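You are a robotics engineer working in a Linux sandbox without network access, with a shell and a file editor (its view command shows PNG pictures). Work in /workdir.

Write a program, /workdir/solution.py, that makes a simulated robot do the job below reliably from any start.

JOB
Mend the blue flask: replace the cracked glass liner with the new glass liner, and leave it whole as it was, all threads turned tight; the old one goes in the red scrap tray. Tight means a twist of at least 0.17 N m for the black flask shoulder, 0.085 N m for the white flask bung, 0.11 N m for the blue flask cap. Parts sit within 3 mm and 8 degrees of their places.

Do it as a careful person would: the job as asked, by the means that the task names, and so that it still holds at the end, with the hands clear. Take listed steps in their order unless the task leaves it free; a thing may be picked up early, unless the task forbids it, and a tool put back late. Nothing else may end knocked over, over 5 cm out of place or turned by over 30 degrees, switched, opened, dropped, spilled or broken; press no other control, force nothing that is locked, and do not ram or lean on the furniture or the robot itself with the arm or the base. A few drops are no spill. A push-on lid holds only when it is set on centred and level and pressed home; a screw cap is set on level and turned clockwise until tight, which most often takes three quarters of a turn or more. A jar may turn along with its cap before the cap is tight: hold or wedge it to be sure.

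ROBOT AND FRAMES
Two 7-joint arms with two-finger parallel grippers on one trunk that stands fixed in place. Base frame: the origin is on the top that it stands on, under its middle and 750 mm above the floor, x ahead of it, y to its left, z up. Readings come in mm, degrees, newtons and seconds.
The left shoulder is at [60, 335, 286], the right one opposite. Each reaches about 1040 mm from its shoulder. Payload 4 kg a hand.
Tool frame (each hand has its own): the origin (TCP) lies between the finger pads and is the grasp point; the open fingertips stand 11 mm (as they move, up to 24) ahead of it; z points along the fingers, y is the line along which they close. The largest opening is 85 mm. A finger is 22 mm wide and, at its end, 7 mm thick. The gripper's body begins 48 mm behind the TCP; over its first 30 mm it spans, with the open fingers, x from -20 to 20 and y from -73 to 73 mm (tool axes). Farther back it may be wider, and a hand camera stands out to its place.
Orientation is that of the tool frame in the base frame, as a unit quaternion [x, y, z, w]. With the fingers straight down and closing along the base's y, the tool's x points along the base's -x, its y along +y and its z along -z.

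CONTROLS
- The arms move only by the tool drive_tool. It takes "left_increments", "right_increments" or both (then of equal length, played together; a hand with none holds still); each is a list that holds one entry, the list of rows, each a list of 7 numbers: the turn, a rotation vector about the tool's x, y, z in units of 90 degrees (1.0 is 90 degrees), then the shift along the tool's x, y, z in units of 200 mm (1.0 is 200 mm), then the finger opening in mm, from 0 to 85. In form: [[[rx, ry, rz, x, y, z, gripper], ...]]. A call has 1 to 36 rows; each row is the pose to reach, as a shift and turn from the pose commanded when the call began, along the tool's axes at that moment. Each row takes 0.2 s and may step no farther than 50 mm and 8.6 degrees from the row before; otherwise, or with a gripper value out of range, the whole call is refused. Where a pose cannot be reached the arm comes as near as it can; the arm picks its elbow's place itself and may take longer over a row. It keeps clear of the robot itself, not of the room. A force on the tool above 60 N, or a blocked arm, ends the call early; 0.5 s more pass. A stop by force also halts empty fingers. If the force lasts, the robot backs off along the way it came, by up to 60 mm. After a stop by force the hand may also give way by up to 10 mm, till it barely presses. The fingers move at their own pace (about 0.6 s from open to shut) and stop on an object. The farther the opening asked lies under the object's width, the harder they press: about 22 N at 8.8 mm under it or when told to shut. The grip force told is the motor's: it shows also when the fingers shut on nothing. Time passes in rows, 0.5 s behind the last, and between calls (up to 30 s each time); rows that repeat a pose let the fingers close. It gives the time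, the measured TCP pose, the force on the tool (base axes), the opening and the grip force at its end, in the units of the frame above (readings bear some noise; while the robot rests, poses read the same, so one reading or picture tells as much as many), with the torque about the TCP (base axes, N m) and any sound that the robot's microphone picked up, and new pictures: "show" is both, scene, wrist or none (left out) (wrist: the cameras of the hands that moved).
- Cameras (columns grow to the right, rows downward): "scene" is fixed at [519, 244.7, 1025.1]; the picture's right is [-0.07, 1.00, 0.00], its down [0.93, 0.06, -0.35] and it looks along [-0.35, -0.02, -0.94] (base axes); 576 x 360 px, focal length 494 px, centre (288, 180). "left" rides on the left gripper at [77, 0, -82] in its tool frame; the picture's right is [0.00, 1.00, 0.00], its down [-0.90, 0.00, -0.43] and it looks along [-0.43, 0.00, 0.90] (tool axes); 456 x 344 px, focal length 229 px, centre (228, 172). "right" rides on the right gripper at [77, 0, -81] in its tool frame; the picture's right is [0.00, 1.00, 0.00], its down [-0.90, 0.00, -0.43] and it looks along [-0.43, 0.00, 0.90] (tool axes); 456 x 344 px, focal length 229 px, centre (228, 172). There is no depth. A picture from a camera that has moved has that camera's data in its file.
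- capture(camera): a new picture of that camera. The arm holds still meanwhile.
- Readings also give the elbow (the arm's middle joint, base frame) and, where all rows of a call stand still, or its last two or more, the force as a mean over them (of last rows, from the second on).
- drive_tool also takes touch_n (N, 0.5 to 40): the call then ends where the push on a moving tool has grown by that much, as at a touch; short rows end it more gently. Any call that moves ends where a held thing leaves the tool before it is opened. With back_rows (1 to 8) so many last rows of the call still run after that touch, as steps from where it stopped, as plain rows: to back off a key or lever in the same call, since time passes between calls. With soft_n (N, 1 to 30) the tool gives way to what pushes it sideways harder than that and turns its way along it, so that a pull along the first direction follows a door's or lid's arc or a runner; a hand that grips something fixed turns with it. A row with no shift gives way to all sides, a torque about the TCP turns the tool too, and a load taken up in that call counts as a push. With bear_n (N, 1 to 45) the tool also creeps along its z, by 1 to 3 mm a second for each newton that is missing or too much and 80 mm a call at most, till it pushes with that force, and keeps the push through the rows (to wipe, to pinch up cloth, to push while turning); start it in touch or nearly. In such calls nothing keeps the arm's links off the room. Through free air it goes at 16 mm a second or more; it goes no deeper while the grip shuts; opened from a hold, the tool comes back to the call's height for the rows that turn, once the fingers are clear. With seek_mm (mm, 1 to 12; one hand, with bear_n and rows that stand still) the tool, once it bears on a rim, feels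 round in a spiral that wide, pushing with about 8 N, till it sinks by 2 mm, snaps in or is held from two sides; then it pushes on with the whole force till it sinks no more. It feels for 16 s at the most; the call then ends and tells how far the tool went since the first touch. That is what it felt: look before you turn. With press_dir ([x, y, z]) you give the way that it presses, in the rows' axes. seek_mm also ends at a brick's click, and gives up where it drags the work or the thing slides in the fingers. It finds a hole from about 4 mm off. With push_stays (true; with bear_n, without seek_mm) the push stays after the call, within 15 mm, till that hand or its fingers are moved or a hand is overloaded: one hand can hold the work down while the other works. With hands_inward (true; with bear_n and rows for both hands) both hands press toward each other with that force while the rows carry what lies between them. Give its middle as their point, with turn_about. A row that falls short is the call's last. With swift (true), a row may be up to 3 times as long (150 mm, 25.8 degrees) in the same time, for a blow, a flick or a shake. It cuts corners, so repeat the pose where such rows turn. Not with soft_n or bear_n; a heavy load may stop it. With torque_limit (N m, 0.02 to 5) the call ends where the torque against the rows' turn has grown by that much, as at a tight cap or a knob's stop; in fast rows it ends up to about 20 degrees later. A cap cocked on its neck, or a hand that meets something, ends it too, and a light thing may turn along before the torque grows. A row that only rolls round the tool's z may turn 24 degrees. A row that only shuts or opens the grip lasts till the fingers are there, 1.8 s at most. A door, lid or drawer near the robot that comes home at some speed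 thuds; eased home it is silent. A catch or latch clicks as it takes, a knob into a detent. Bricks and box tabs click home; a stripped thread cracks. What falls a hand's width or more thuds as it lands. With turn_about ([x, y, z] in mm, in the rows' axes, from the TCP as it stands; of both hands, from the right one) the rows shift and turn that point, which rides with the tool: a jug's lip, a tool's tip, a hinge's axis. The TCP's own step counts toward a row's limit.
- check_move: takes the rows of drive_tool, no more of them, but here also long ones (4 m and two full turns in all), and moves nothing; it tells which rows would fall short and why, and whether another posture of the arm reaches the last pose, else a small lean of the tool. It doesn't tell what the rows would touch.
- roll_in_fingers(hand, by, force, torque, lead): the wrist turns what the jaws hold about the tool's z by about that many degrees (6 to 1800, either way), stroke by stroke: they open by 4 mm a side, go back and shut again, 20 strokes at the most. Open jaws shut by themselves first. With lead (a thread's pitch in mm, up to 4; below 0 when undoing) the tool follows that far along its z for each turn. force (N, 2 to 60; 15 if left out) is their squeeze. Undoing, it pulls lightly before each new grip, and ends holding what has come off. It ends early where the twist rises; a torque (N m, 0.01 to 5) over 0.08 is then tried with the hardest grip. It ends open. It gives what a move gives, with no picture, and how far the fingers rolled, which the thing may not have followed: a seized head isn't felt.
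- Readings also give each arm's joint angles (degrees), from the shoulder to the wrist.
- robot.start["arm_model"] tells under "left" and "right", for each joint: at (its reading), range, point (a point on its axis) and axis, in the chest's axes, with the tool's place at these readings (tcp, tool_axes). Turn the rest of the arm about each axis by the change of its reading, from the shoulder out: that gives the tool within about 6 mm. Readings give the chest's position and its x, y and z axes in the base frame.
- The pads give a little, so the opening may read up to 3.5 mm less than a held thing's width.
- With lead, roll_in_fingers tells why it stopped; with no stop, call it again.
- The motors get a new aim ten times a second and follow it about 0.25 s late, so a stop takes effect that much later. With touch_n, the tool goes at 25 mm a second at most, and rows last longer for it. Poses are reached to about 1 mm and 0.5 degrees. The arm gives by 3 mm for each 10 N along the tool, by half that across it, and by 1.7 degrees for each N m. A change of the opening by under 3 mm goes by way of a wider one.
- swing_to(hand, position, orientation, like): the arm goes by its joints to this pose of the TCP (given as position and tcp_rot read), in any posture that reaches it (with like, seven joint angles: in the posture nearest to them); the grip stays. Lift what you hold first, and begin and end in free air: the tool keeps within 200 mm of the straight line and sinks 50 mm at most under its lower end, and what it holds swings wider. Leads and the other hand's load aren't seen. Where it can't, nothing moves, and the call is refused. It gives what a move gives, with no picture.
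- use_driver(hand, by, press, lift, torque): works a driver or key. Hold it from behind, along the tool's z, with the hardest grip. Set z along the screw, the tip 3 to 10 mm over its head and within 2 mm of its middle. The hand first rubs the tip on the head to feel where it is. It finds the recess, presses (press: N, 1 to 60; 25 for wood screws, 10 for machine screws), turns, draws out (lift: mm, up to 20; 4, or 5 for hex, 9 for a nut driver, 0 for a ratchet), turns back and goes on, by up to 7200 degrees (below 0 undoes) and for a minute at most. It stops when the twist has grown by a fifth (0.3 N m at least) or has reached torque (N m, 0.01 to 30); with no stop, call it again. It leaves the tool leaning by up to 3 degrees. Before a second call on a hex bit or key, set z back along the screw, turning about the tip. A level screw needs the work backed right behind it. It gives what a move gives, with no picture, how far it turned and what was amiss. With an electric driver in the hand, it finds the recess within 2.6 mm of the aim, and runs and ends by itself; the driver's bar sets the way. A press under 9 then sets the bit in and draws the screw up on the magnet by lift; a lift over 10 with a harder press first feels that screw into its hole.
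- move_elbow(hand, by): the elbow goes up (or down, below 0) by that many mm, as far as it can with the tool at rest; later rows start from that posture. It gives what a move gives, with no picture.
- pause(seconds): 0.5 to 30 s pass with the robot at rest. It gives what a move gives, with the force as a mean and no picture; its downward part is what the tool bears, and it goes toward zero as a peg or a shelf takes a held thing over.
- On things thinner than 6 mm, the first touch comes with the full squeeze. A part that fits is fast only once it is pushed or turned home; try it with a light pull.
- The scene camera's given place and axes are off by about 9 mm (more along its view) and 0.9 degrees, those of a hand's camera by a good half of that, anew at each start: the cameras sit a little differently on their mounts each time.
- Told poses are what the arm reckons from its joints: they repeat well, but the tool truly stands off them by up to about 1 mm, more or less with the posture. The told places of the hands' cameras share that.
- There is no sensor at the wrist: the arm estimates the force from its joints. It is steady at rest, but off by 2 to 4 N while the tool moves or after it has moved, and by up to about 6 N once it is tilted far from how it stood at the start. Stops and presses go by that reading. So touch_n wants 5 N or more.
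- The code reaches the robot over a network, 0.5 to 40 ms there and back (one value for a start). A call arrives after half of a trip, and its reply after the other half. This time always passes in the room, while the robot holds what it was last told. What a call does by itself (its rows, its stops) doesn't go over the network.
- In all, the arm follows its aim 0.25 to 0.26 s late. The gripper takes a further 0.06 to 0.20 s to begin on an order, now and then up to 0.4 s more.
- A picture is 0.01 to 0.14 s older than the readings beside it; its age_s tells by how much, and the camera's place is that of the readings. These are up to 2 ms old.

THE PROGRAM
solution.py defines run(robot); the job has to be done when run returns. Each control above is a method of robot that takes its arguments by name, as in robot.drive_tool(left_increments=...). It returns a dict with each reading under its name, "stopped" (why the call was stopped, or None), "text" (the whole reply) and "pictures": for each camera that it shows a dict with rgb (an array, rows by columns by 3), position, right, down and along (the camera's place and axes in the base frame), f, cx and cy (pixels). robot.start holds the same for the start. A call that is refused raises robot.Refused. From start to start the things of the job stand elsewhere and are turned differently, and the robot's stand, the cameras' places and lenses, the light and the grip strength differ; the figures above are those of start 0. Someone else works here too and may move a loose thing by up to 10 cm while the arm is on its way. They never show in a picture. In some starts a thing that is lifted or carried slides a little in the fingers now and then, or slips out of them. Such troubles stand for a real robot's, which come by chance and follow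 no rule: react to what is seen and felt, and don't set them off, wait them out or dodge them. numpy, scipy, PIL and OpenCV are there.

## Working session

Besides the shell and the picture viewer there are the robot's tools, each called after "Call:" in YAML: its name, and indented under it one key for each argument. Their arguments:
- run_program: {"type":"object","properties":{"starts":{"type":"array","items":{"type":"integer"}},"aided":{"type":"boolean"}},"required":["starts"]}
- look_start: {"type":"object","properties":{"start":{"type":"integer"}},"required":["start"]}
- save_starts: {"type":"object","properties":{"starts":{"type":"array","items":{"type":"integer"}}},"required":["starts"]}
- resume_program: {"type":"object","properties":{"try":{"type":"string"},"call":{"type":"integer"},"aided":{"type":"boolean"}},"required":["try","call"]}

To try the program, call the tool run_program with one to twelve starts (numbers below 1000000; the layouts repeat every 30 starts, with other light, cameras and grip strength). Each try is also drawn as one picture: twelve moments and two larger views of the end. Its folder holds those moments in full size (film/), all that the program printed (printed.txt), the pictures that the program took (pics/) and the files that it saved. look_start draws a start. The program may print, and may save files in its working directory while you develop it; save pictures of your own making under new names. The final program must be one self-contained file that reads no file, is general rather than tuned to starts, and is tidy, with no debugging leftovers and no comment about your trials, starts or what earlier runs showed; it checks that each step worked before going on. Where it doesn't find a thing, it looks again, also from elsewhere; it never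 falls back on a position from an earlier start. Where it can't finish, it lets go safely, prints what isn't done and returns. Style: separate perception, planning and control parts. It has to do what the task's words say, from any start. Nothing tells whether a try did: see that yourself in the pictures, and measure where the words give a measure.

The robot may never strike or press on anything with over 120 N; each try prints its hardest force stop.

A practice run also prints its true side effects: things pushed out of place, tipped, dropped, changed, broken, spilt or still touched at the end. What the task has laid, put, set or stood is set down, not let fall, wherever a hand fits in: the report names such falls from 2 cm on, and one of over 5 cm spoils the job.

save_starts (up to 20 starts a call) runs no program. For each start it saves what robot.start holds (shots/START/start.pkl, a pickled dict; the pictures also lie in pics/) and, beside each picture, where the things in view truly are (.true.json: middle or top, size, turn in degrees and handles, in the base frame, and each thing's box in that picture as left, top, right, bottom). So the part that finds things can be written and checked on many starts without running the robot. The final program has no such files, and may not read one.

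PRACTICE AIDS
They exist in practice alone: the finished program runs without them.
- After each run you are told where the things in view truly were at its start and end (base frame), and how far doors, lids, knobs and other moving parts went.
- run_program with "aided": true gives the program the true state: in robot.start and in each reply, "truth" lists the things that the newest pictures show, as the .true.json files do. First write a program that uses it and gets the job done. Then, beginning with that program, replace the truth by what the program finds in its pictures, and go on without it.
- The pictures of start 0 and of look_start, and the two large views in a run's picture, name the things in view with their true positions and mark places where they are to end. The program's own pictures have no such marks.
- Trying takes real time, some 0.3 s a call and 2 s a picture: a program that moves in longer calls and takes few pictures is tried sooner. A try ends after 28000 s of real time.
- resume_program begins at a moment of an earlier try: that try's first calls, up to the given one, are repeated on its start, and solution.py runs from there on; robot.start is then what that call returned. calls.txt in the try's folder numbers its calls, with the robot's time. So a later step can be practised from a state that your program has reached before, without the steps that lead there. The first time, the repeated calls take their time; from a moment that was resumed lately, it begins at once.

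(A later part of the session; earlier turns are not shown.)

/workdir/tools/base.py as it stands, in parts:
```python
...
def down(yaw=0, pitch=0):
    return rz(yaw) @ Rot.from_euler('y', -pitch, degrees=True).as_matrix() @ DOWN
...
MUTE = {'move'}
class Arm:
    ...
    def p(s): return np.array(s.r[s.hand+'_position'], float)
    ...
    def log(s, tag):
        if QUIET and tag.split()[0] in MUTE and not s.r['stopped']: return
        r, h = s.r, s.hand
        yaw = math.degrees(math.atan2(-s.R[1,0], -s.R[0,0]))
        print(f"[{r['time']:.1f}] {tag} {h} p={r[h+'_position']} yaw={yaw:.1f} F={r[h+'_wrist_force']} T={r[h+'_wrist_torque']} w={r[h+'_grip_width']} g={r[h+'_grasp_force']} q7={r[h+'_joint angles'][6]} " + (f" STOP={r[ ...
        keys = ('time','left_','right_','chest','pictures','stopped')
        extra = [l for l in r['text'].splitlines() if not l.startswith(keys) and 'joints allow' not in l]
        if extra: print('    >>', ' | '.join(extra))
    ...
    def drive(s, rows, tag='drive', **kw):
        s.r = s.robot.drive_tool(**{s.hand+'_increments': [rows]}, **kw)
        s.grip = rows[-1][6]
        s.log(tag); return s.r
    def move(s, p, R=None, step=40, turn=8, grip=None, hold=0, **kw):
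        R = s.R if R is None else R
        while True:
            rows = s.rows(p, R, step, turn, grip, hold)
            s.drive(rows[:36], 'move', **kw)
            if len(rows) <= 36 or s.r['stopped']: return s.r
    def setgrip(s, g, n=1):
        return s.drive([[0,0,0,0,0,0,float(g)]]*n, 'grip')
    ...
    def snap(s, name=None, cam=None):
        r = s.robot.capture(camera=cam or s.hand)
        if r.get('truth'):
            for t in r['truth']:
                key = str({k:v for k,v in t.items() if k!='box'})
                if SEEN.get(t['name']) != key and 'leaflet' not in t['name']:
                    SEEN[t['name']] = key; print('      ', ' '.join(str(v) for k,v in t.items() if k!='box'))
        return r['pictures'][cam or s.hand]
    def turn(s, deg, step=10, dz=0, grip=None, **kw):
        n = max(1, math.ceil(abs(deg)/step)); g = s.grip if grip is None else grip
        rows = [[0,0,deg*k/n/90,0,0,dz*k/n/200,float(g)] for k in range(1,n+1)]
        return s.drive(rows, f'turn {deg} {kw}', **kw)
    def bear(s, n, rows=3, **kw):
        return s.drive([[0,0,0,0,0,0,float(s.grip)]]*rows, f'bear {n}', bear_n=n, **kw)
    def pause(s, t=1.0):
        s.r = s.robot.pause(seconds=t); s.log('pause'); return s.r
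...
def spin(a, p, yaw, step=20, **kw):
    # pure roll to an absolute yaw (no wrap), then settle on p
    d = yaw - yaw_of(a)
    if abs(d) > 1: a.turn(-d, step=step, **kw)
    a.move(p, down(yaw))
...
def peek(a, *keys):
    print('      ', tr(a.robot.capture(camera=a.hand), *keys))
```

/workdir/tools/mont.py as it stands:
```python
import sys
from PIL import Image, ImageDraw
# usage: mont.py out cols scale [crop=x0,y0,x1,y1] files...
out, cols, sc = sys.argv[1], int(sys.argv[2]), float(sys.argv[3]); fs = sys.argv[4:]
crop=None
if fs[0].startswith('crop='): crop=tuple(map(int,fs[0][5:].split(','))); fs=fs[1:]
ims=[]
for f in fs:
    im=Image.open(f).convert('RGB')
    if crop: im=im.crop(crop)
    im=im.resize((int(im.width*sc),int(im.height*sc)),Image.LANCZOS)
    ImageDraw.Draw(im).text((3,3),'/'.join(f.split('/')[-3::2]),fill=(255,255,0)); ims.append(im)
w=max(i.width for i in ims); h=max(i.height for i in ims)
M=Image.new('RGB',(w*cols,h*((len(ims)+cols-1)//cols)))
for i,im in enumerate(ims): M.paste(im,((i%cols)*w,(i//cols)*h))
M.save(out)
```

Call:
resume_program:
  try: "runs/008_start9"
  call: 14
  aided: true

```text
start 9: the program ran to its end; ended at 112 s after 42 calls; force stops 0; side effects: fl case is still touched; picture: runs/014_start9/film.png
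truly, at the start (base frame, mm): new glass liner middle [113.0, 182.0, 75.0], turned 68.0 degrees; black flask shoulder middle [175.0, -50.0, 146.0], turned 90.0 degrees; blue flask cap middle [175.0, -50.0, 171.0], turned 90.0 degrees; scrap tray top [256.0, -294.0, 4.0], turned 93.0 degrees; red scrap tray middle [256.0, -294.0, 18.0], turned 93.0 degrees; blue flask case middle [175.0, -50.0, 69.0], turned 90.0 degrees
truly, at the end (base frame, mm): new glass liner middle [113.0, 182.0, 75.0], turned 68.0 degrees; black flask shoulder middle [175.0, -50.0, 146.0], turned 90.0 degrees; blue flask cap middle [175.0, -51.0, 172.0], turned 160.0 degrees; scrap tray top [256.0, -294.0, 4.0], turned 93.0 degrees; blue flask case middle [175.0, -50.0, 69.0], turned 90.0 degrees; red scrap tray middle [256.0, -294.0, 18.0], turned 93.0 degrees; flask leaflet middle [-173.0, -159.0, 133.0], turned 92.0 degrees
0.04 the twist at the wrist rose to the torque asked for 0.0       cap:[175, -50, 171] y92 t0  shoulder:[175, -50, 146] y90 t0  case:[175, -50, 69] y90 t0
0.07 the twist at the wrist rose to the torque asked for 0.0       cap:[175, -50, 171] y94 t0  shoulder:[175, -50, 146] y90 t0  case:[175, -50, 69] y90 t0
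0.1 the twist at the wrist rose to the torque asked for 0.0       cap:[175, -50, 171] y97 t0  shoulder:[175, -50, 146] y90 t0  case:[175, -50, 69] y90 t0
0.13 the twist at the wrist rose to the torque asked for -1.0       cap:[175, -50, 171] y100 t0  shoulder:[175, -50, 146] y90 t0  case:[175, -50, 69] y90 t0
0.16 None -12.0       cap:[175, -50, 172] y111 t0  shoulder:[175, -50, 146] y90 t0  case:[175, -50, 69] y90 t0
0.2 None -12.0       cap:[175, -50, 172] y124 t0  shoulder:[175, -50, 146] y90 t0  case:[175, -50, 69] y90 t0
0.25 None -12.0       cap:[175, -50, 172] y136 t0  shoulder:[175, -50, 146] y90 t0  case:[175, -50, 69] y90 t0
0.3 None -12.0       cap:[175, -51, 172] y148 t0  shoulder:[175, -51, 146] y90 t0  case:[175, -50, 69] y90 t0
0.36 None -12.0       cap:[175, -51, 172] y160 t0  shoulder:[175, -50, 146] y90 t0  case:[175, -50, 69] y90 t0
```

Call:
resume_program:
  try: "runs/013_start9"
  call: 55
  aided: true

```text
start 9: the program ran to its end; ended at 236 s after 42 calls; force stops 0; side effects: fl case is still touched; picture: runs/015_start9/film.png
truly, at the start (base frame, mm): new glass liner middle [113.0, 182.0, 75.0], turned 68.0 degrees; black flask shoulder middle [175.0, -50.0, 146.0], turned 90.0 degrees; blue flask cap middle [175.0, -50.0, 171.0], turned 90.0 degrees; scrap tray top [256.0, -294.0, 4.0], turned 93.0 degrees; red scrap tray middle [256.0, -294.0, 18.0], turned 93.0 degrees; blue flask case middle [175.0, -50.0, 69.0], turned 90.0 degrees
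truly, at the end (base frame, mm): new glass liner middle [113.0, 182.0, 75.0], turned 68.0 degrees; black flask shoulder middle [175.0, -51.0, 146.0], turned 90.0 degrees; blue flask cap middle [175.0, -51.0, 172.0], turned 160.0 degrees; scrap tray top [256.0, -294.0, 4.0], turned 93.0 degrees; blue flask case middle [175.0, -51.0, 69.0], turned 90.0 degrees; red scrap tray middle [256.0, -294.0, 18.0], turned 93.0 degrees; flask leaflet middle [-173.0, -159.0, 133.0], turned 92.0 degrees
0.04 the twist at the wrist rose to the torque asked for 0.0       cap:[175, -51, 171] y92 t0  shoulder:[175, -51, 146] y90 t0  case:[175, -51, 69] y90 t0
0.07 the twist at the wrist rose to the torque asked for 0.0       cap:[175, -51, 171] y95 t0  shoulder:[175, -51, 146] y90 t0  case:[175, -51, 69] y90 t0
0.1 the twist at the wrist rose to the torque asked for -1.0       cap:[175, -51, 171] y97 t0  shoulder:[175, -51, 146] y90 t0  case:[175, -51, 69] y90 t0
0.13 the twist at the wrist rose to the torque asked for -1.0       cap:[175, -51, 171] y100 t0  shoulder:[175, -51, 146] y90 t0  case:[175, -51, 69] y90 t0
0.16 None -12.0       cap:[175, -51, 172] y112 t0  shoulder:[175, -51, 146] y90 t0  case:[175, -51, 69] y90 t0
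0.2 None -12.0       cap:[175, -51, 172] y124 t0  shoulder:[175, -51, 146] y90 t0  case:[175, -51, 69] y90 t0
0.25 None -12.0       cap:[175, -51, 172] y136 t0  shoulder:[175, -51, 146] y90 t0  case:[175, -51, 69] y90 t0
0.3 None -12.0       cap:[175, -51, 172] y148 t0  shoulder:[175, -51, 146] y90 t0  case:[175, -51, 69] y90 t0
0.36 None -12.0       cap:[175, -51, 172] y160 t0  shoulder:[175, -51, 146] y90 t0  case:[175, -51, 69] y90 t0
```

```bash
cd /workdir; cat > tools/e3.py <<'EOF'
def run(robot):
    a = Arm(robot, 'right')
    F = np.array([175,-100,0.])
    a.move([300,-215,330], down(0,0))
    a.move(F+[0,0,260], down(-90))
    r = robot.check_move(right_increments=[[[0,0,-2.0,0,0,0.3,80.0],[0,0,-2.2,0,0,0.3,80.0]]]); print({k:v for k,v in r.items() if k!='truth'})
    r = robot.check_move(right_increments=[[[0,0,0,0.3,0,0.0,80.0],[0,0,0,0.6,0,0.0,80.0],[0,0,0,1.0,0,0.0,80.0]]]); print({k:v for k,v in r.items() if k!='truth'})
    r = robot.check_move(right_increments=[[[0,0,0.5,0.0,0,0.2,80.0]]]); print({k:v for k,v in r.items() if k!='truth'})
    a.move(F+[0,0,169], down(-90), step=25); a.move(F+[0,0,169], down(-90))
    a.setgrip(0)
    a.bear(40, rows=6); peek(a,'cap','shoulder','case')
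    for k in range(4):
        a.turn(-15, step=3, bear_n=40); peek(a,'cap','shoulder','case')
    a.move(F+[0,0,169], step=2); a.setgrip(78)
    for k in range(5):
        z = 159+k
        spin(a, F+[0,0,z], -110)
        a.setgrip(0)
        a.turn(-120, step=10, bear_n=7); peek(a,'cap','shoulder','case')
        if k < 4: a.setgrip(78)
    a.move(F+[0,0,175], step=2); peek(a,'cap','shoulder','case')
    a.move(F+[0,0,240], step=10); a.snap()
EOF
cat tools/base.py tools/e3.py > solution.py
```

```text
(no output)
```

Call:
run_program:
  starts: [22]
  aided: true

```text
start 22: the program ran to its end; ended at 68 s after 53 calls; force stops 0; side effects: fl shoulder is still touched; fl cup is still touched; picture: runs/016_start22/film.png
truly, at the start (base frame, mm): new glass liner middle [223.0, -239.0, 75.0], turned -40.0 degrees; black flask shoulder middle [175.0, -100.0, 146.0], turned -90.0 degrees; blue flask cap middle [175.0, -100.0, 171.0], turned -90.0 degrees; scrap tray top [215.0, 142.0, 4.0], turned -63.0 degrees; flask leaflet middle [481.0, -115.0, 133.0], turned -81.0 degrees; blue flask case middle [175.0, -100.0, 69.0], turned -90.0 degrees
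truly, at the end (base frame, mm): new glass liner middle [223.0, -239.0, 75.0], turned -40.0 degrees; green buffer ring middle [175.0, -100.0, 143.0], turned -79.0 degrees; yellow centring ring middle [175.0, -100.0, 153.0], turned -79.0 degrees; orange lip seal middle [175.0, -100.0, 164.0], turned -79.0 degrees; black flask shoulder middle [175.0, -100.0, 228.0], turned -151.0 degrees; blue flask cap middle [175.0, -100.0, 253.0], turned -151.0 degrees; cracked glass liner middle [175.0, -100.0, 91.0], turned -79.0 degrees; scrap tray top [215.0, 142.0, 4.0], turned -63.0 degrees; blue flask case middle [175.0, -99.0, 69.0], turned -79.0 degrees; flask leaflet middle [481.0, -115.0, 133.0], turned -81.0 degrees; red scrap tray middle [215.0, 142.0, 18.0], turned -63.0 degrees
75.2, -99.8, 161.4] yaw=-110.0 F=[-0.6, -1.0, -0.5] T=[0.11, -0.07, 0.21] w=63.9 g=22.9 q7=59.5 
[45.6] turn -120 {'bear_n': 7} right p=[175.7, -99.1, 162.5] yaw=10.1 F=[-0.1, -1.0, 6.5] T=[0.14, -0.01, 0.24] w=63.7 g=22.7 q7=141.1 
       cap:[175, -99, 175] y-30 t0  shoulder:[175, -99, 150] y-30 t0  case:[175, -99, 69] y-82 t0
[46.9] grip right p=[175.7, -99.1, 162.6] yaw=10.1 F=[-0.6, -1.3, 0.1] T=[0.08, 0.05, 0.22] w=78.0 g=0.1 q7=141.2 
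[49.0] turn 120.0982927411493 {} right p=[174.8, -100.0, 160.4] yaw=-110.0 F=[-1.0, -0.4, -0.8] T=[0.06, -0.17, 0.23] w=78.0 g=0.0 q7=58.5 
[51.1] grip right p=[175.3, -100.1, 162.0] yaw=-109.8 F=[-0.9, -1.1, -0.2] T=[-0.02, -0.07, 0.23] w=64.9 g=22.8 q7=58.2 
[54.7] turn -120 {'bear_n': 7} right p=[176.0, -99.1, 162.9] yaw=9.8 F=[0.0, -1.3, 8.7] T=[0.06, -0.1, 0.19] w=64.9 g=22.2 q7=140.5 
       cap:[175, -99, 176] y89 t0  shoulder:[175, -99, 151] y89 t0  case:[175, -99, 69] y-79 t0
[56.1] grip right p=[175.8, -99.3, 162.9] yaw=9.8 F=[0.1, 0.3, 0.1] T=[-0.12, -0.06, 0.0] w=78.4 g=0.1 q7=140.4 
[58.1] turn 119.75564870064966 {} right p=[175.1, -100.5, 160.6] yaw=-110.0 F=[0.1, -0.9, -1.2] T=[0.14, 0.09, 0.23] w=78.4 g=0.2 q7=62.2 
[60.2] grip right p=[174.7, -100.1, 162.5] yaw=-109.7 F=[-0.4, -0.4, 0.3] T=[0.02, 0.05, 0.23] w=65.1 g=22.3 q7=61.9 
[63.8] turn -120 {'bear_n': 7} right p=[175.7, -99.6, 162.6] yaw=9.9 F=[-1.0, -0.3, 5.3] T=[0.05, -0.31, 0.23] w=64.9 g=21.9 q7=141.6 
       cap:[175, -99, 176] y-151 t0  shoulder:[175, -99, 151] y-151 t0  case:[175, -99, 69] y-79 t0
       cap:[174, -101, 186] y-151 t0  shoulder:[174, -100, 161] y-151 t0  case:[175, -99, 69] y-79 t0
       new glass liner [223.0, -239.0, 75.0] [53.0, 53.0, 150.0] -40.0 0 [0.0, 150.0]
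       green buffer ring [175.0, -100.0, 143.0] [40.0, 40.0, 9.0] -79.0 0 [139.0, 148.0]
       yellow centring ring [175.0, -100.0, 153.0] [40.0, 40.0, 10.0] -79.0 0 [148.0, 158.0]
       orange lip seal [175.0, -100.0, 164.0] [40.0, 40.0, 11.0] -79.0 0 [158.0, 169.0]
       black flask shoulder [175.0, -100.0, 228.0] [64.0, 64.0, 52.0] -151.0 0 [201.0, 254.0]
       blue flask cap [175.0, -100.0, 253.0] [60.0, 60.0, 48.0] -151.0 0 [229.0, 277.0]
       cracked glass liner [175.0, -100.0, 91.0] [53.0, 53.0, 150.0] -79.0 0 [16.0, 166.0]
       scrap tray [215.0, 142.0, 4.0] [194.0, 134.0] -63.0
       blue flask case [175.0, -99.0, 69.0] [60.0, 60.0, 122.0] -79.0 0 [8.0, 130.0]
       red scrap tray [215.0, 142.0, 18.0] [200.0, 140.0, 35.0] -63.0 0 [0.0, 35.0]
```

```bash
cd /workdir; R=$(ls -d runs/*|tail -1); grep -vE "\] (grip|turn 1)" $R/printed.txt | cut -c1-900 | sed 's/T=.*w=/w=/' | head -22
```

```text
{'stopped': None, 'text': 'every row is in reach', 'every row is in reach': '', 'pictures': {}}
{'stopped': None, 'text': 'every row is in reach', 'every row is in reach': '', 'pictures': {}}
{'stopped': None, 'text': 'every row is in reach', 'every row is in reach': '', 'pictures': {}}
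[10.0] bear 40 right p=[175.9, -98.6, 164.8] yaw=-90.2 F=[-3.8, -5.6, 41.2] w=60.0 g=23.6 q7=33.4 
       cap:[176, -99, 171] y-90 t0  shoulder:[176, -99, 146] y-90 t0  case:[176, -99, 69] y-90 t0
[11.5] turn -15 {'bear_n': 40} right p=[176.3, -98.4, 164.9] yaw=-75.4 F=[-3.2, -5.2, 41.6] w=60.0 g=23.8 q7=47.6 
       cap:[176, -99, 171] y-75 t0  shoulder:[176, -99, 146] y-75 t0  case:[176, -99, 69] y-88 t0
[13.0] turn -15 {'bear_n': 40} right p=[175.9, -98.3, 165.0] yaw=-60.3 F=[-3.1, -4.7, 37.4] w=60.0 g=24.1 q7=62.0 
       cap:[176, -99, 171] y-60 t0  shoulder:[176, -99, 146] y-60 t0  case:[176, -99, 69] y-87 t0
[14.6] turn -15 {'bear_n': 40} right p=[176.1, -98.5, 165.1] yaw=-45.1 F=[-4.3, -4.5, 40.3] w=60.0 g=24.1 q7=76.9 
       cap:[176, -99, 171] y-45 t0  shoulder:[176, -99, 146] y-45 t0  case:[176, -99, 69] y-87 t0
[16.2] turn -15 {'bear_n': 40} right p=[175.8, -98.5, 165.3] yaw=-30.3 F=[-2.1, -4.6, 40.1] w=60.0 g=23.5 q7=91.1 
       cap:[176, -99, 172] y-30 t0  shoulder:[176, -99, 147] y-30 t0  case:[176, -99, 69] y-87 t0
[21.1] turn 79.98217264668263 {} right p=[173.9, -102.0, 154.7] yaw=-110.2 F=[0.4, -0.4, -0.5] w=78.0 g=0.2 q7=31.6 
[27.1] turn -120 {'bear_n': 7} right p=[175.3, -99.3, 159.3] yaw=10.1 F=[-1.3, -1.7, 9.1] w=65.5 g=22.6 q7=135.9 
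       cap:[176, -99, 173] y90 t0  shoulder:[176, -99, 148] y90 t0  case:[176, -99, 69] y-83 t0
[36.5] turn -120 {'bear_n': 7} right p=[175.6, -99.5, 161.5] yaw=10.2 F=[-1.7, 0.5, 5.7] w=63.7 g=22.4 q7=140.2 
       cap:[175, -100, 174] y-150 t0  shoulder:[175, -100, 149] y-150 t0  case:[175, -99, 69] y-82 t0
[45.6] turn -120 {'bear_n': 7} right p=[175.7, -99.1, 162.5] yaw=10.1 F=[-0.1, -1.0, 6.5] w=63.7 g=22.7 q7=141.1 
       cap:[175, -99, 175] y-30 t0  shoulder:[175, -99, 150] y-30 t0  case:[175, -99, 69] y-82 t0
[54.7] turn -120 {'bear_n': 7} right p=[176.0, -99.1, 162.9] yaw=9.8 F=[0.0, -1.3, 8.7] w=64.9 g=22.2 q7=140.5 
       cap:[175, -99, 176] y89 t0  shoulder:[175, -99, 151] y89 t0  case:[175, -99, 69] y-79 t0
```

```bash
cd /workdir; tail -3 runs/016_start22/calls.txt; cat > tools/e3.py <<'EOF'
def put(a, p, zlo, open_, R=None, n=5):
    a.move([p[0],p[1],p[2]+8], R, step=25); a.move([p[0],p[1],p[2]+8], R)
    a.move([p[0],p[1],zlo], R, step=2, touch_n=n); a.log('down'); a.setgrip(open_)
def run(robot):
    a = Arm(robot, 'right')
    F = np.array([175,-99.7,0.]); R = down(-30)
    a.move([290,10,240], R)
    put(a, [290,10,42], 30, 80); a.move([290,10,230]); peek(a,'cap','shoulder')
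    a.setgrip(56); a.move(F+[0,0,220], R); a.move(F+[0,0,163], R, step=20); a.move(F+[0,0,163], R)
    a.setgrip(0); peek(a,'green','yellow','orange','cracked')
    a.move(F+[0,0,205], step=5); peek(a,'green','yellow','orange','cracked')
    a.move([300,-130,205]); peek(a,'green','yellow','orange')
    put(a, [300,-130,24], 15, 54); peek(a,'green','yellow','orange'); a.move([300,-130,220]);  peek(a,'green','yellow','orange')
    a.move(F+[0,0,230], R); a.snap(); a.move(F+[0,0,167], R, step=20); a.move(F+[0,0,167], R)
    a.setgrip(0); a.move(F+[0,0,200], step=5); a.log('up'); peek(a,'cracked','case')
    a.move(F+[0,0,300], step=15); a.log('up'); peek(a,'cracked','case')
    a.move([215,142,300]); put(a, [215,142,155], 140, 60); a.move([215,142,260]); peek(a,'cracked','case')
    a.move(F+[0,0,260], R); a.snap(); a.move(F+[0,0,180], R); a.snap(); a.move(F+[0,0,260], R)
    N = np.array([223,-239,0.]); R = down(-60)
    a.move(N+[0,0,230], R); a.snap(); a.move(N+[0,0,151], R, step=20); a.move(N+[0,0,151], R)
    a.setgrip(0); a.move(N+[0,0,300], step=15); a.move(F+[0,0,300], R); a.move(F+[0,0,290], R); peek(a,'new','case')
    a.move(F+[0,0,155], step=5, touch_n=6); a.log('in'); peek(a,'new','case')
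    a.setgrip(54); a.move(F+[0,0,230], R); a.snap()
EOF
cat tools/base.py tools/e3.py > solution.py
```

```text
51 65.7 s capture
52 67.7 s drive_tool
53 67.7 s capture
```

Call:
resume_program:
  try: "runs/016_start22"
  call: 52
  aided: true

```text
start 22: the program did not end by itself; ended at 20088 s after 21995 calls; force stops 0; side effects: none; picture: runs/017_start22/film.png
truly, at the start (base frame, mm): new glass liner middle [223.0, -239.0, 75.0], turned -40.0 degrees; black flask shoulder middle [175.0, -100.0, 146.0], turned -90.0 degrees; blue flask cap middle [175.0, -100.0, 171.0], turned -90.0 degrees; scrap tray top [215.0, 142.0, 4.0], turned -63.0 degrees; flask leaflet middle [481.0, -115.0, 133.0], turned -81.0 degrees; blue flask case middle [175.0, -100.0, 69.0], turned -90.0 degrees
truly, at the end (base frame, mm): new glass liner middle [223.0, -239.0, 75.0], turned -40.0 degrees; green buffer ring middle [175.0, -99.0, 143.0], turned -79.0 degrees; yellow centring ring middle [300.0, -130.0, 5.0], turned -77.0 degrees; orange lip seal middle [300.0, -130.0, 16.0], turned -76.0 degrees; black flask shoulder middle [289.0, 11.0, 26.0], turned -174.0 degrees; blue flask cap middle [289.0, 11.0, 51.0], turned -174.0 degrees; cracked glass liner middle [175.0, -99.0, 91.0], turned -78.0 degrees; scrap tray top [215.0, 142.0, 4.0], turned -63.0 degrees; blue flask case middle [175.0, -100.0, 69.0], turned -79.0 degrees; red scrap tray middle [215.0, 142.0, 18.0], turned -63.0 degrees; flask leaflet middle [481.0, -115.0, 133.0], turned -81.0 degrees
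.1] w=39.6 g=22.6 q7=157.0  STOP=stopped in row 7 (right hand): the force on the tool changed by as much as was asked; the 
[91.7] down right p=[299.6, -130.0, 22.6] yaw=-30.1 F=[-0.3, -1.3, 0.5] T=[-0.05, -0.17, 0.1] w=39.6 g=22.6 q7=157.0  STOP=stopped in row 7 (right hand): the force on the tool changed by as much as was asked; the 
[92.6] grip right p=[299.6, -130.0, 22.6] yaw=-30.1 F=[0.2, -1.4, -0.1] T=[0.06, -0.07, 0.08] w=54.5 g=0.1 q7=157.0 
       yellow:[300, -130, 5] y-77 t0  orange:[300, -130, 16] y-76 t0
       green:[175, -100, 143] y-79 t0  yellow:[300, -130, 5] y-77 t0  orange:[300, -130, 16] y-76 t0
       new glass liner [223.0, -239.0, 75.0] [53.0, 53.0, 150.0] -40.0 0 [0.0, 150.0]
       green buffer ring [175.0, -100.0, 143.0] [40.0, 40.0, 9.0] -79.0 0 [139.0, 148.0]
       yellow centring ring [300.0, -130.0, 5.0] [40.0, 40.0, 10.0] -77.0 0 [0.0, 10.0]
       orange lip seal [300.0, -130.0, 16.0] [40.0, 40.0, 11.0] -76.0 0 [10.0, 21.0]
       black flask shoulder [289.0, 11.0, 26.0] [64.0, 64.0, 52.0] -174.0 0 [0.0, 53.0]
       blue flask cap [289.0, 11.0, 51.0] [60.0, 60.0, 48.0] -174.0 0 [27.0, 75.0]
       cracked glass liner [175.0, -100.0, 91.0] [53.0, 53.0, 150.0] -79.0 0 [16.0, 166.0]
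       scrap tray [215.0, 142.0, 4.0] [194.0, 134.0] -63.0
       blue flask case [175.0, -99.0, 69.0] [60.0, 60.0, 122.0] -79.0 0 [8.0, 130.0]
       red scrap tray [215.0, 142.0, 18.0] [200.0, 140.0, 35.0] -63.0 0 [0.0, 35.0]
[99.2] grip right p=[174.3, -99.8, 166.7] yaw=-29.5 F=[-0.5, 0.0, -0.9] T=[-0.13, -0.16, 0.19] w=39.6 g=23.9 q7=95.8 
[101.6] up right p=[175.3, -100.0, 199.2] yaw=-29.7 F=[-0.1, -0.1, -2.0] T=[-0.1, -0.06, 0.12] w=36.1 g=21.4 q7=89.0 
       cracked:[175, -100, 100] y-78 t0  case:[175, -100, 69] y-79 t0
[102.6] move right p=[175.2, -100.5, 212.0] yaw=-29.8 F=[-0.4, 0.0, -1.5] T=[-0.03, -0.07, 0.11] w=0.0 g=19.2 q7=86.8  STOP=stopped in row 3 (right hand): the held thing left the tool; the commanded pose is now the
[102.6] up right p=[175.2, -100.5, 212.0] yaw=-29.8 F=[-0.4, 0.0, -1.5] T=[-0.03, -0.07, 0.11] w=0.0 g=19.2 q7=86.8  STOP=stopped in row 3 (right hand): the held thing left the tool; the commanded pose is now the
       cracked:[175, -99, 91] y-78 t0  case:[175, -100, 69] y-79 t0
[107.4] move right p=[189.4, -21.6, 244.0] yaw=-29.8 F=[0.6, 0.6, -1.9] T=[-0.03, 0.08, 0.01] w=0.0 g=19.2 q7=56.1  STOP=stopped in row 7 (right hand): the arm was blocked; the commanded pose is now the measured
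    >> stops so far: 1
```

```bash
cd /workdir; R=$(ls -d runs/*|tail -1); cat $R/printed.txt | cut -c1-130 | sed 's/T=.*w=/w=/' | head -38; tail -2 $R/calls.txt
```

```text
[75.1] move right p=[290.2, 10.2, 39.3] yaw=-13.3 F=[-0.5, 0.0, -1.0] w=63.7 g=19.8 q7=162.5  STOP=stopped i
[75.1] down right p=[290.2, 10.2, 39.3] yaw=-13.3 F=[-0.5, 0.0, -1.0] w=63.7 g=19.8 q7=162.5  STOP=stopped i
[76.2] grip right p=[290.2, 10.1, 39.2] yaw=-13.3 F=[0.2, -0.7, -1.0] w=80.0 g=0.0 q7=162.6 
       cap:[289, 11, 51] y-174 t0  shoulder:[289, 11, 26] y-174 t0
[78.6] grip right p=[290.1, 10.9, 172.9] yaw=-13.3 F=[-0.1, -1.3, -0.9] w=55.9 g=0.0 q7=150.7 
[83.5] grip right p=[175.0, -99.5, 162.7] yaw=-30.1 F=[0.0, 0.0, -0.3] w=39.6 g=24.0 q7=133.5 
       green:[175, -100, 143] y-79 t0  yellow:[175, -100, 153] y-79 t0  orange:[175, -100, 164] y-79 t0  cracked:[175, -100, 91] y
       green:[175, -100, 143] y-79 t0  yellow:[175, -100, 195] y-79 t0  orange:[175, -99, 205] y-79 t0  cracked:[175, -100, 91] y-
       yellow:[301, -130, 194] y-79 t0  orange:[300, -130, 204] y-79 t0
[91.7] move right p=[299.6, -130.0, 22.6] yaw=-30.1 F=[-0.3, -1.3, 0.5] w=39.6 g=22.6 q7=157.0  STOP=stopped
[91.7] down right p=[299.6, -130.0, 22.6] yaw=-30.1 F=[-0.3, -1.3, 0.5] w=39.6 g=22.6 q7=157.0  STOP=stopped
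[92.6] grip right p=[299.6, -130.0, 22.6] yaw=-30.1 F=[0.2, -1.4, -0.1] w=54.5 g=0.1 q7=157.0 
       yellow:[300, -130, 5] y-77 t0  orange:[300, -130, 16] y-76 t0
       green:[175, -100, 143] y-79 t0  yellow:[300, -130, 5] y-77 t0  orange:[300, -130, 16] y-76 t0
       new glass liner [223.0, -239.0, 75.0] [53.0, 53.0, 150.0] -40.0 0 [0.0, 150.0]
       green buffer ring [175.0, -100.0, 143.0] [40.0, 40.0, 9.0] -79.0 0 [139.0, 148.0]
       yellow centring ring [300.0, -130.0, 5.0] [40.0, 40.0, 10.0] -77.0 0 [0.0, 10.0]
       orange lip seal [300.0, -130.0, 16.0] [40.0, 40.0, 11.0] -76.0 0 [10.0, 21.0]
       black flask shoulder [289.0, 11.0, 26.0] [64.0, 64.0, 52.0] -174.0 0 [0.0, 53.0]
       blue flask cap [289.0, 11.0, 51.0] [60.0, 60.0, 48.0] -174.0 0 [27.0, 75.0]
       cracked glass liner [175.0, -100.0, 91.0] [53.0, 53.0, 150.0] -79.0 0 [16.0, 166.0]
       scrap tray [215.0, 142.0, 4.0] [194.0, 134.0] -63.0
       blue flask case [175.0, -99.0, 69.0] [60.0, 60.0, 122.0] -79.0 0 [8.0, 130.0]
       red scrap tray [215.0, 142.0, 18.0] [200.0, 140.0, 35.0] -63.0 0 [0.0, 35.0]
[99.2] grip right p=[174.3, -99.8, 166.7] yaw=-29.5 F=[-0.5, 0.0, -0.9] w=39.6 g=23.9 q7=95.8 
[101.6] up right p=[175.3, -100.0, 199.2] yaw=-29.7 F=[-0.1, -0.1, -2.0] w=36.1 g=21.4 q7=89.0 
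       cracked:[175, -100, 100] y-78 t0  case:[175, -100, 69] y-79 t0
[102.6] move right p=[175.2, -100.5, 212.0] yaw=-29.8 F=[-0.4, 0.0, -1.5] w=0.0 g=19.2 q7=86.8  STOP=stoppe
[102.6] up right p=[175.2, -100.5, 212.0] yaw=-29.8 F=[-0.4, 0.0, -1.5] w=0.0 g=19.2 q7=86.8  STOP=stopped 
       cracked:[175, -99, 91] y-78 t0  case:[175, -100, 69] y-79 t0
[107.4] move right p=[189.4, -21.6, 244.0] yaw=-29.8 F=[0.6, 0.6, -1.9] w=0.0 g=19.2 q7=56.1  STOP=stopped i
    >> stops so far: 1
22046 20086.7 s drive_tool
22047 20087.6 s drive_tool
```

```bash
cd /workdir; python3 - <<'EOF'
s=open('/workdir/tools/base.py').read()
s=s.replace("""        while True:
            rows = s.rows(p, R, step, turn, grip, hold)
            s.drive(rows[:36], 'move', **kw)
            if len(rows) <= 36 or s.r['stopped']: return s.r""","""        for _ in range(4):
            rows = s.rows(p, R, step, turn, grip, hold)
            s.drive(rows[:36], 'move', **kw)
            if len(rows) <= 36 or s.r['stopped']: break
        if not s.r['stopped'] and np.linalg.norm(s.p - p) > 4:
            s.log('SHORT'); raise SystemExit('short')
        return s.r""")
open('/workdir/tools/base.py','w').write(s)
EOF
sed -n 53,80p runs/017_start22/calls.txt | tr '\n' ';'; sed -n 40,44p runs/017_start22/printed.txt | cut -c1-300; du -sh runs
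```

```text
53 69.0 s drive_tool;54 72.2 s drive_tool;55 72.9 s drive_tool;56 75.1 s drive_tool;57 76.2 s drive_tool;58 77.5 s drive_tool;59 77.5 s capture;60 78.6 s drive_tool;61 80.2 s drive_tool;62 81.4 s drive_tool;63 82.1 s drive_tool;64 83.5 s drive_tool;65 83.5 s capture;66 85.8 s drive_tool;67 85.8 s capture;68 87.1 s drive_tool;69 87.2 s capture;70 89.1 s drive_tool;71 89.8 s drive_tool;72 91.7 s drive_tool;73 92.6 s drive_tool;74 92.6 s capture;75 94.1 s drive_tool;76 94.1 s capture;77 95.6 s drive_tool;78 95.6 s capture;79 96.9 s drive_tool;80 97.6 s drive_tool;93M	runs
```

View /workdir/runs/017_start22/film.png

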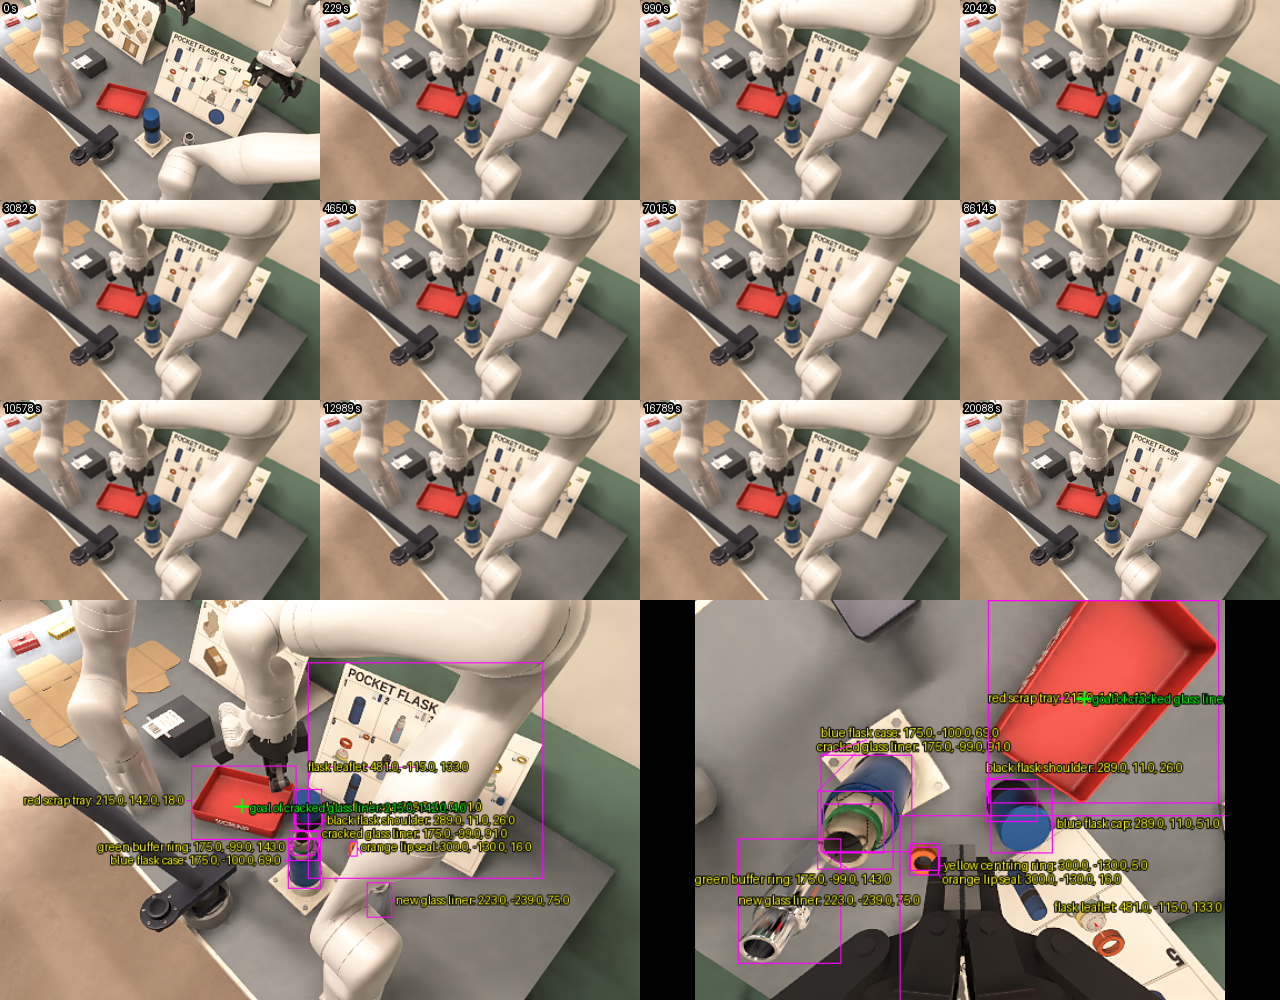

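```bash
cd /workdir; cat >> tools/base.py <<'EOF'
_drive = Arm.drive; CALLS = [0]
def _guarded(s, *a, **k):
    CALLS[0] += 1
    if CALLS[0] > 250: raise SystemExit('call budget')
    return _drive(s, *a, **k)
Arm.drive = _guarded
def put(a, p, zlo, open_, R=None, n=5):
    a.move([p[0],p[1],p[2]+8], R, step=25); a.move([p[0],p[1],p[2]+8], R)
    a.move([p[0],p[1],zlo], R, step=2, touch_n=n); a.setgrip(open_)
EOF
cat > tools/e3.py <<'EOF'
def run(robot):
    a = Arm(robot, 'right'); b = Arm(robot, 'left')
    F = np.array([175,-99.7,0.]); R = down(-30)
    b.move([340,200,450], down(0)); b.move([300,560,420], down(30))
    a.move(F+[0,0,163], R, step=20); a.move(F+[0,0,163], R)
    a.setgrip(34); peek(a,'green','cracked')
    for z in (168,174,180,186,192,200):
        a.move(F+[0,0,z], step=3); a.log('up'); peek(a,'green','cracked')
    a.snap()
EOF
cat tools/base.py tools/e3.py > solution.py
```

```text
(no output)
```

Call:
resume_program:
  try: "runs/017_start22"
  call: 77
  aided: true

```text
start 22: the program ran to its end; ended at 111 s after 19 calls; force stops 0; side effects: none; picture: runs/018_start22/film.png
truly, at the start (base frame, mm): new glass liner middle [223.0, -239.0, 75.0], turned -40.0 degrees; black flask shoulder middle [175.0, -100.0, 146.0], turned -90.0 degrees; blue flask cap middle [175.0, -100.0, 171.0], turned -90.0 degrees; scrap tray top [215.0, 142.0, 4.0], turned -63.0 degrees; flask leaflet middle [481.0, -115.0, 133.0], turned -81.0 degrees; blue flask case middle [175.0, -100.0, 69.0], turned -90.0 degrees
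truly, at the end (base frame, mm): new glass liner middle [223.0, -239.0, 75.0], turned -40.0 degrees; green buffer ring middle [175.0, -100.0, 143.0], turned -78.0 degrees; yellow centring ring middle [300.0, -130.0, 5.0], turned -77.0 degrees; orange lip seal middle [300.0, -130.0, 16.0], turned -76.0 degrees; black flask shoulder middle [289.0, 11.0, 26.0], turned -174.0 degrees; blue flask cap middle [289.0, 11.0, 51.0], turned -174.0 degrees; cracked glass liner middle [175.0, -100.0, 91.0], turned -79.0 degrees; scrap tray top [215.0, 142.0, 4.0], turned -63.0 degrees; blue flask case middle [175.0, -100.0, 69.0], turned -79.0 degrees; red scrap tray middle [215.0, 142.0, 18.0], turned -63.0 degrees; flask leaflet middle [481.0, -115.0, 133.0], turned -81.0 degrees; address label middle [205.0, 430.0, 75.0], turned -90.0 degrees; label feeder middle [246.0, 430.0, 38.0], turned -90.0 degrees; mailer leaflet middle [539.0, 470.0, 133.0], turned -90.0 degrees; brown mailer right lid wing middle [310.0, 666.0, 2.0], turned to 0.0 degrees (shut 90.0, open 0.0); brown mailer right back ear middle [212.0, 657.0, 2.0], turned to 0.0 degrees (shut 90.0, open 0.0)
truly, parts that move: brown mailer right lid wing turns from 90 (shut) to 0 (open) degrees: 0 at the start, 0 to 0 on the way, 0 at the end; brown mailer right back ear turns from 90 (shut) to 0 (open) degrees: 0 at the start, 0 to 0 on the way, 0 at the end
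t p=[175.0, -99.5, 174.0] yaw=-29.8 F=[0.1, 1.4, -0.8] T=[-0.26, -0.13, 0.18] w=39.6 g=14.2 q7=94.7 
       green:[175, -100, 154] y-79 t1  cracked:[175, -100, 91] y-79 t0
[107.7] up right p=[174.7, -99.9, 179.2] yaw=-29.7 F=[0.0, 1.6, -0.4] T=[-0.3, 0.24, 0.13] w=39.6 g=13.7 q7=93.4 
       green:[175, -100, 160] y-79 t1  cracked:[175, -100, 91] y-79 t0
[108.9] up right p=[175.4, -99.5, 186.0] yaw=-29.7 F=[-0.9, -1.3, -0.7] T=[0.11, -0.18, 0.05] w=36.8 g=7.5 q7=92.2 
       green:[176, -100, 166] y-79 t0  cracked:[175, -99, 91] y-79 t0
[110.3] move right p=[174.8, -99.7, 192.5] yaw=-29.7 F=[-0.1, 0.1, -0.2] T=[-0.23, -0.1, 0.16] w=34.0 g=0.9 q7=90.7  STOP=stopped in row 3 (right hand): the held thing left the tool; the commanded pose is now the
[110.3] up right p=[174.8, -99.7, 192.5] yaw=-29.7 F=[-0.1, 0.1, -0.2] T=[-0.23, -0.1, 0.16] w=34.0 g=0.9 q7=90.7  STOP=stopped in row 3 (right hand): the held thing left the tool; the commanded pose is now the
       green:[175, -100, 170] y-79 t1  cracked:[175, -100, 91] y-79 t0
[111.4] up right p=[174.9, -99.6, 199.5] yaw=-29.7 F=[-0.1, -0.6, -1.1] T=[0.11, -0.01, -0.04] w=34.0 g=0.0 q7=89.5 
       green:[175, -100, 143] y-78 t0  cracked:[175, -100, 91] y-79 t0
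       new glass liner [223.0, -239.0, 75.0] [53.0, 53.0, 150.0] -40.0 0 [0.0, 150.0]
       green buffer ring [175.0, -100.0, 143.0] [40.0, 40.0, 9.0] -78.0 0 [139.0, 148.0]
       yellow centring ring [300.0, -130.0, 5.0] [40.0, 40.0, 10.0] -77.0 0 [0.0, 10.0]
       orange lip seal [300.0, -130.0, 16.0] [40.0, 40.0, 11.0] -76.0 0 [10.0, 21.0]
       black flask shoulder [289.0, 11.0, 26.0] [64.0, 64.0, 52.0] -174.0 0 [0.0, 53.0]
       blue flask cap [289.0, 11.0, 51.0] [60.0, 60.0, 48.0] -174.0 0 [27.0, 75.0]
       cracked glass liner [175.0, -100.0, 91.0] [53.0, 53.0, 150.0] -79.0 0 [16.0, 166.0]
       scrap tray [215.0, 142.0, 4.0] [194.0, 134.0] -63.0
       blue flask case [175.0, -100.0, 69.0] [60.0, 60.0, 122.0] -79.0 0 [8.0, 130.0]
       red scrap tray [215.0, 142.0, 18.0] [200.0, 140.0, 35.0] -63.0 0 [0.0, 35.0]
       address label [205.0, 430.0, 75.0] [60.0, 85.0, 0.0] -90.0 0 [74.0, 76.0]
       label feeder [246.0, 430.0, 38.0] [120.0, 118.0, 75.0] -90.0 0 [0.0, 75.0]
       brown mailer right lid wing [310.0, 666.0, 2.0] [[322.0, 639.0, 2.0]] turns [-1.0, 0.0, 0.0] [308.0, 693.0, 2.0] 0.0 [90.0, 0.0]
       brown mailer right back ear [212.0, 657.0, 2.0] [[209.0, 636.0, 2.0]] turns [-1.0, 0.0, 0.0] [214.0, 685.0, 2.0] 0.0 [90.0, 0.0]
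```

```bash
cd /workdir; R=$(ls -d runs/*|tail -1); tail -3 $R/calls.txt; python3 tools/mont.py view/a.png 4 2 crop=128,150,328,344 $(ls $R/pics/*right.png | tail -8)
```

```text
94 111.4 s drive_tool
95 111.4 s capture
96 111.4 s capture
```

View /workdir/view/a.png

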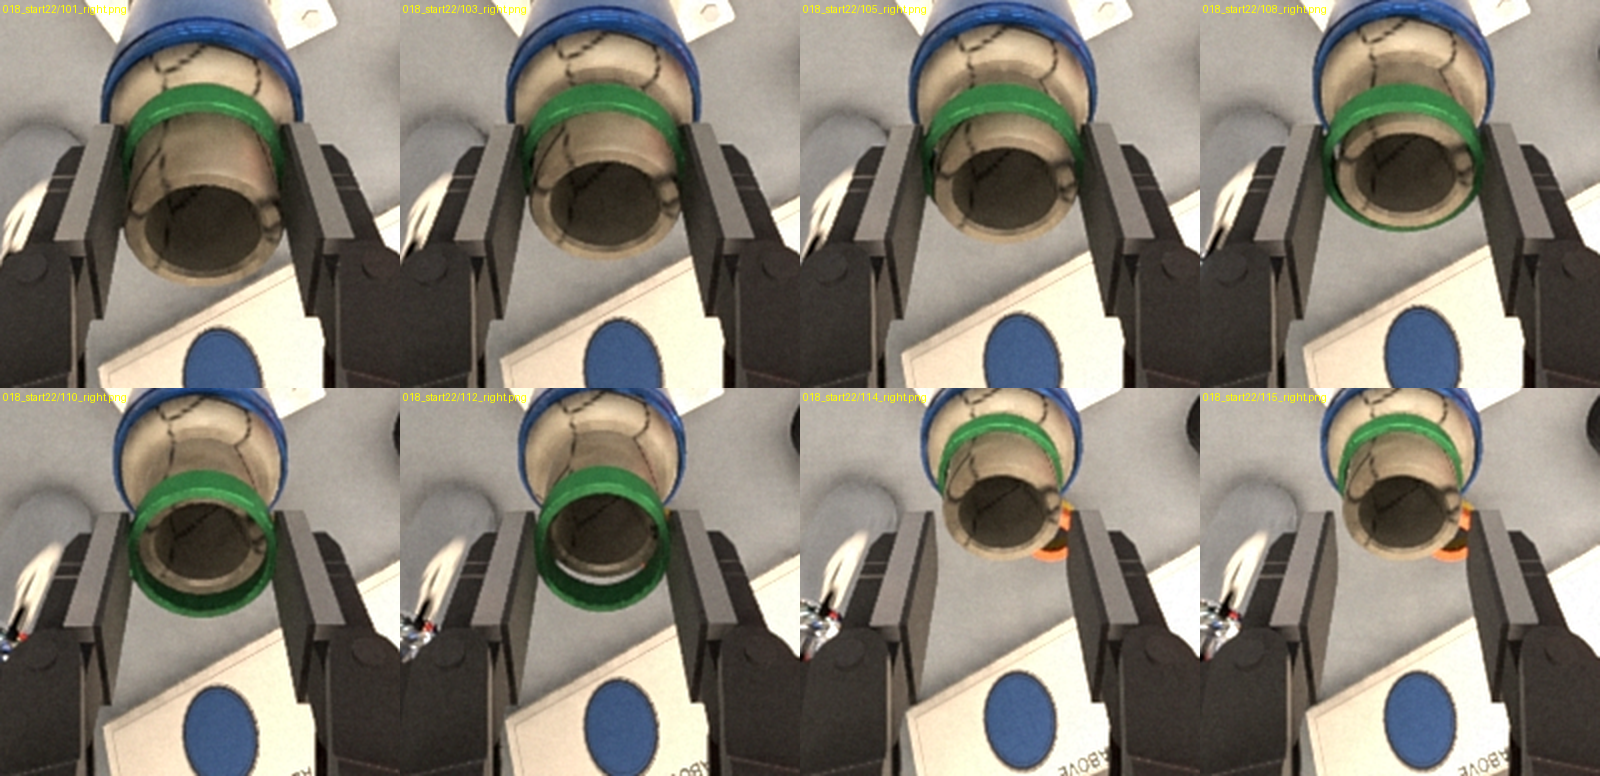

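```bash
cd /workdir; cat > tools/e3.py <<'EOF'
MUTE |= {'grip'}
def run(robot):
    a = Arm(robot, 'right'); b = Arm(robot, 'left')
    F = np.array([175,-99.7,0.]); R = down(-30)
    b.move([340,200,450], down(0)); b.move([300,560,420], down(30))
    for z0, g in ((160.5,38),(160.5,36),(160.5,33),(160.5,28)):
        print('trial', z0, g)
        a.setgrip(50); a.move(F+[0,0,z0], R, step=20); a.move(F+[0,0,z0], R)
        a.setgrip(g); a.log('shut')
        a.move(F+[0,0,z0+32], step=8); a.log('up'); peek(a,'green','cracked')
        a.r = robot.pause(seconds=3); a.log('held'); peek(a,'green','cracked')
        a.move(F+[0,0,z0+2], step=4, touch_n=5); a.log('down')
        a.setgrip(50); a.move(F+[0,0,200], R); peek(a,'green')
EOF
cat tools/base.py tools/e3.py > solution.py
```

```text
(no output)
```

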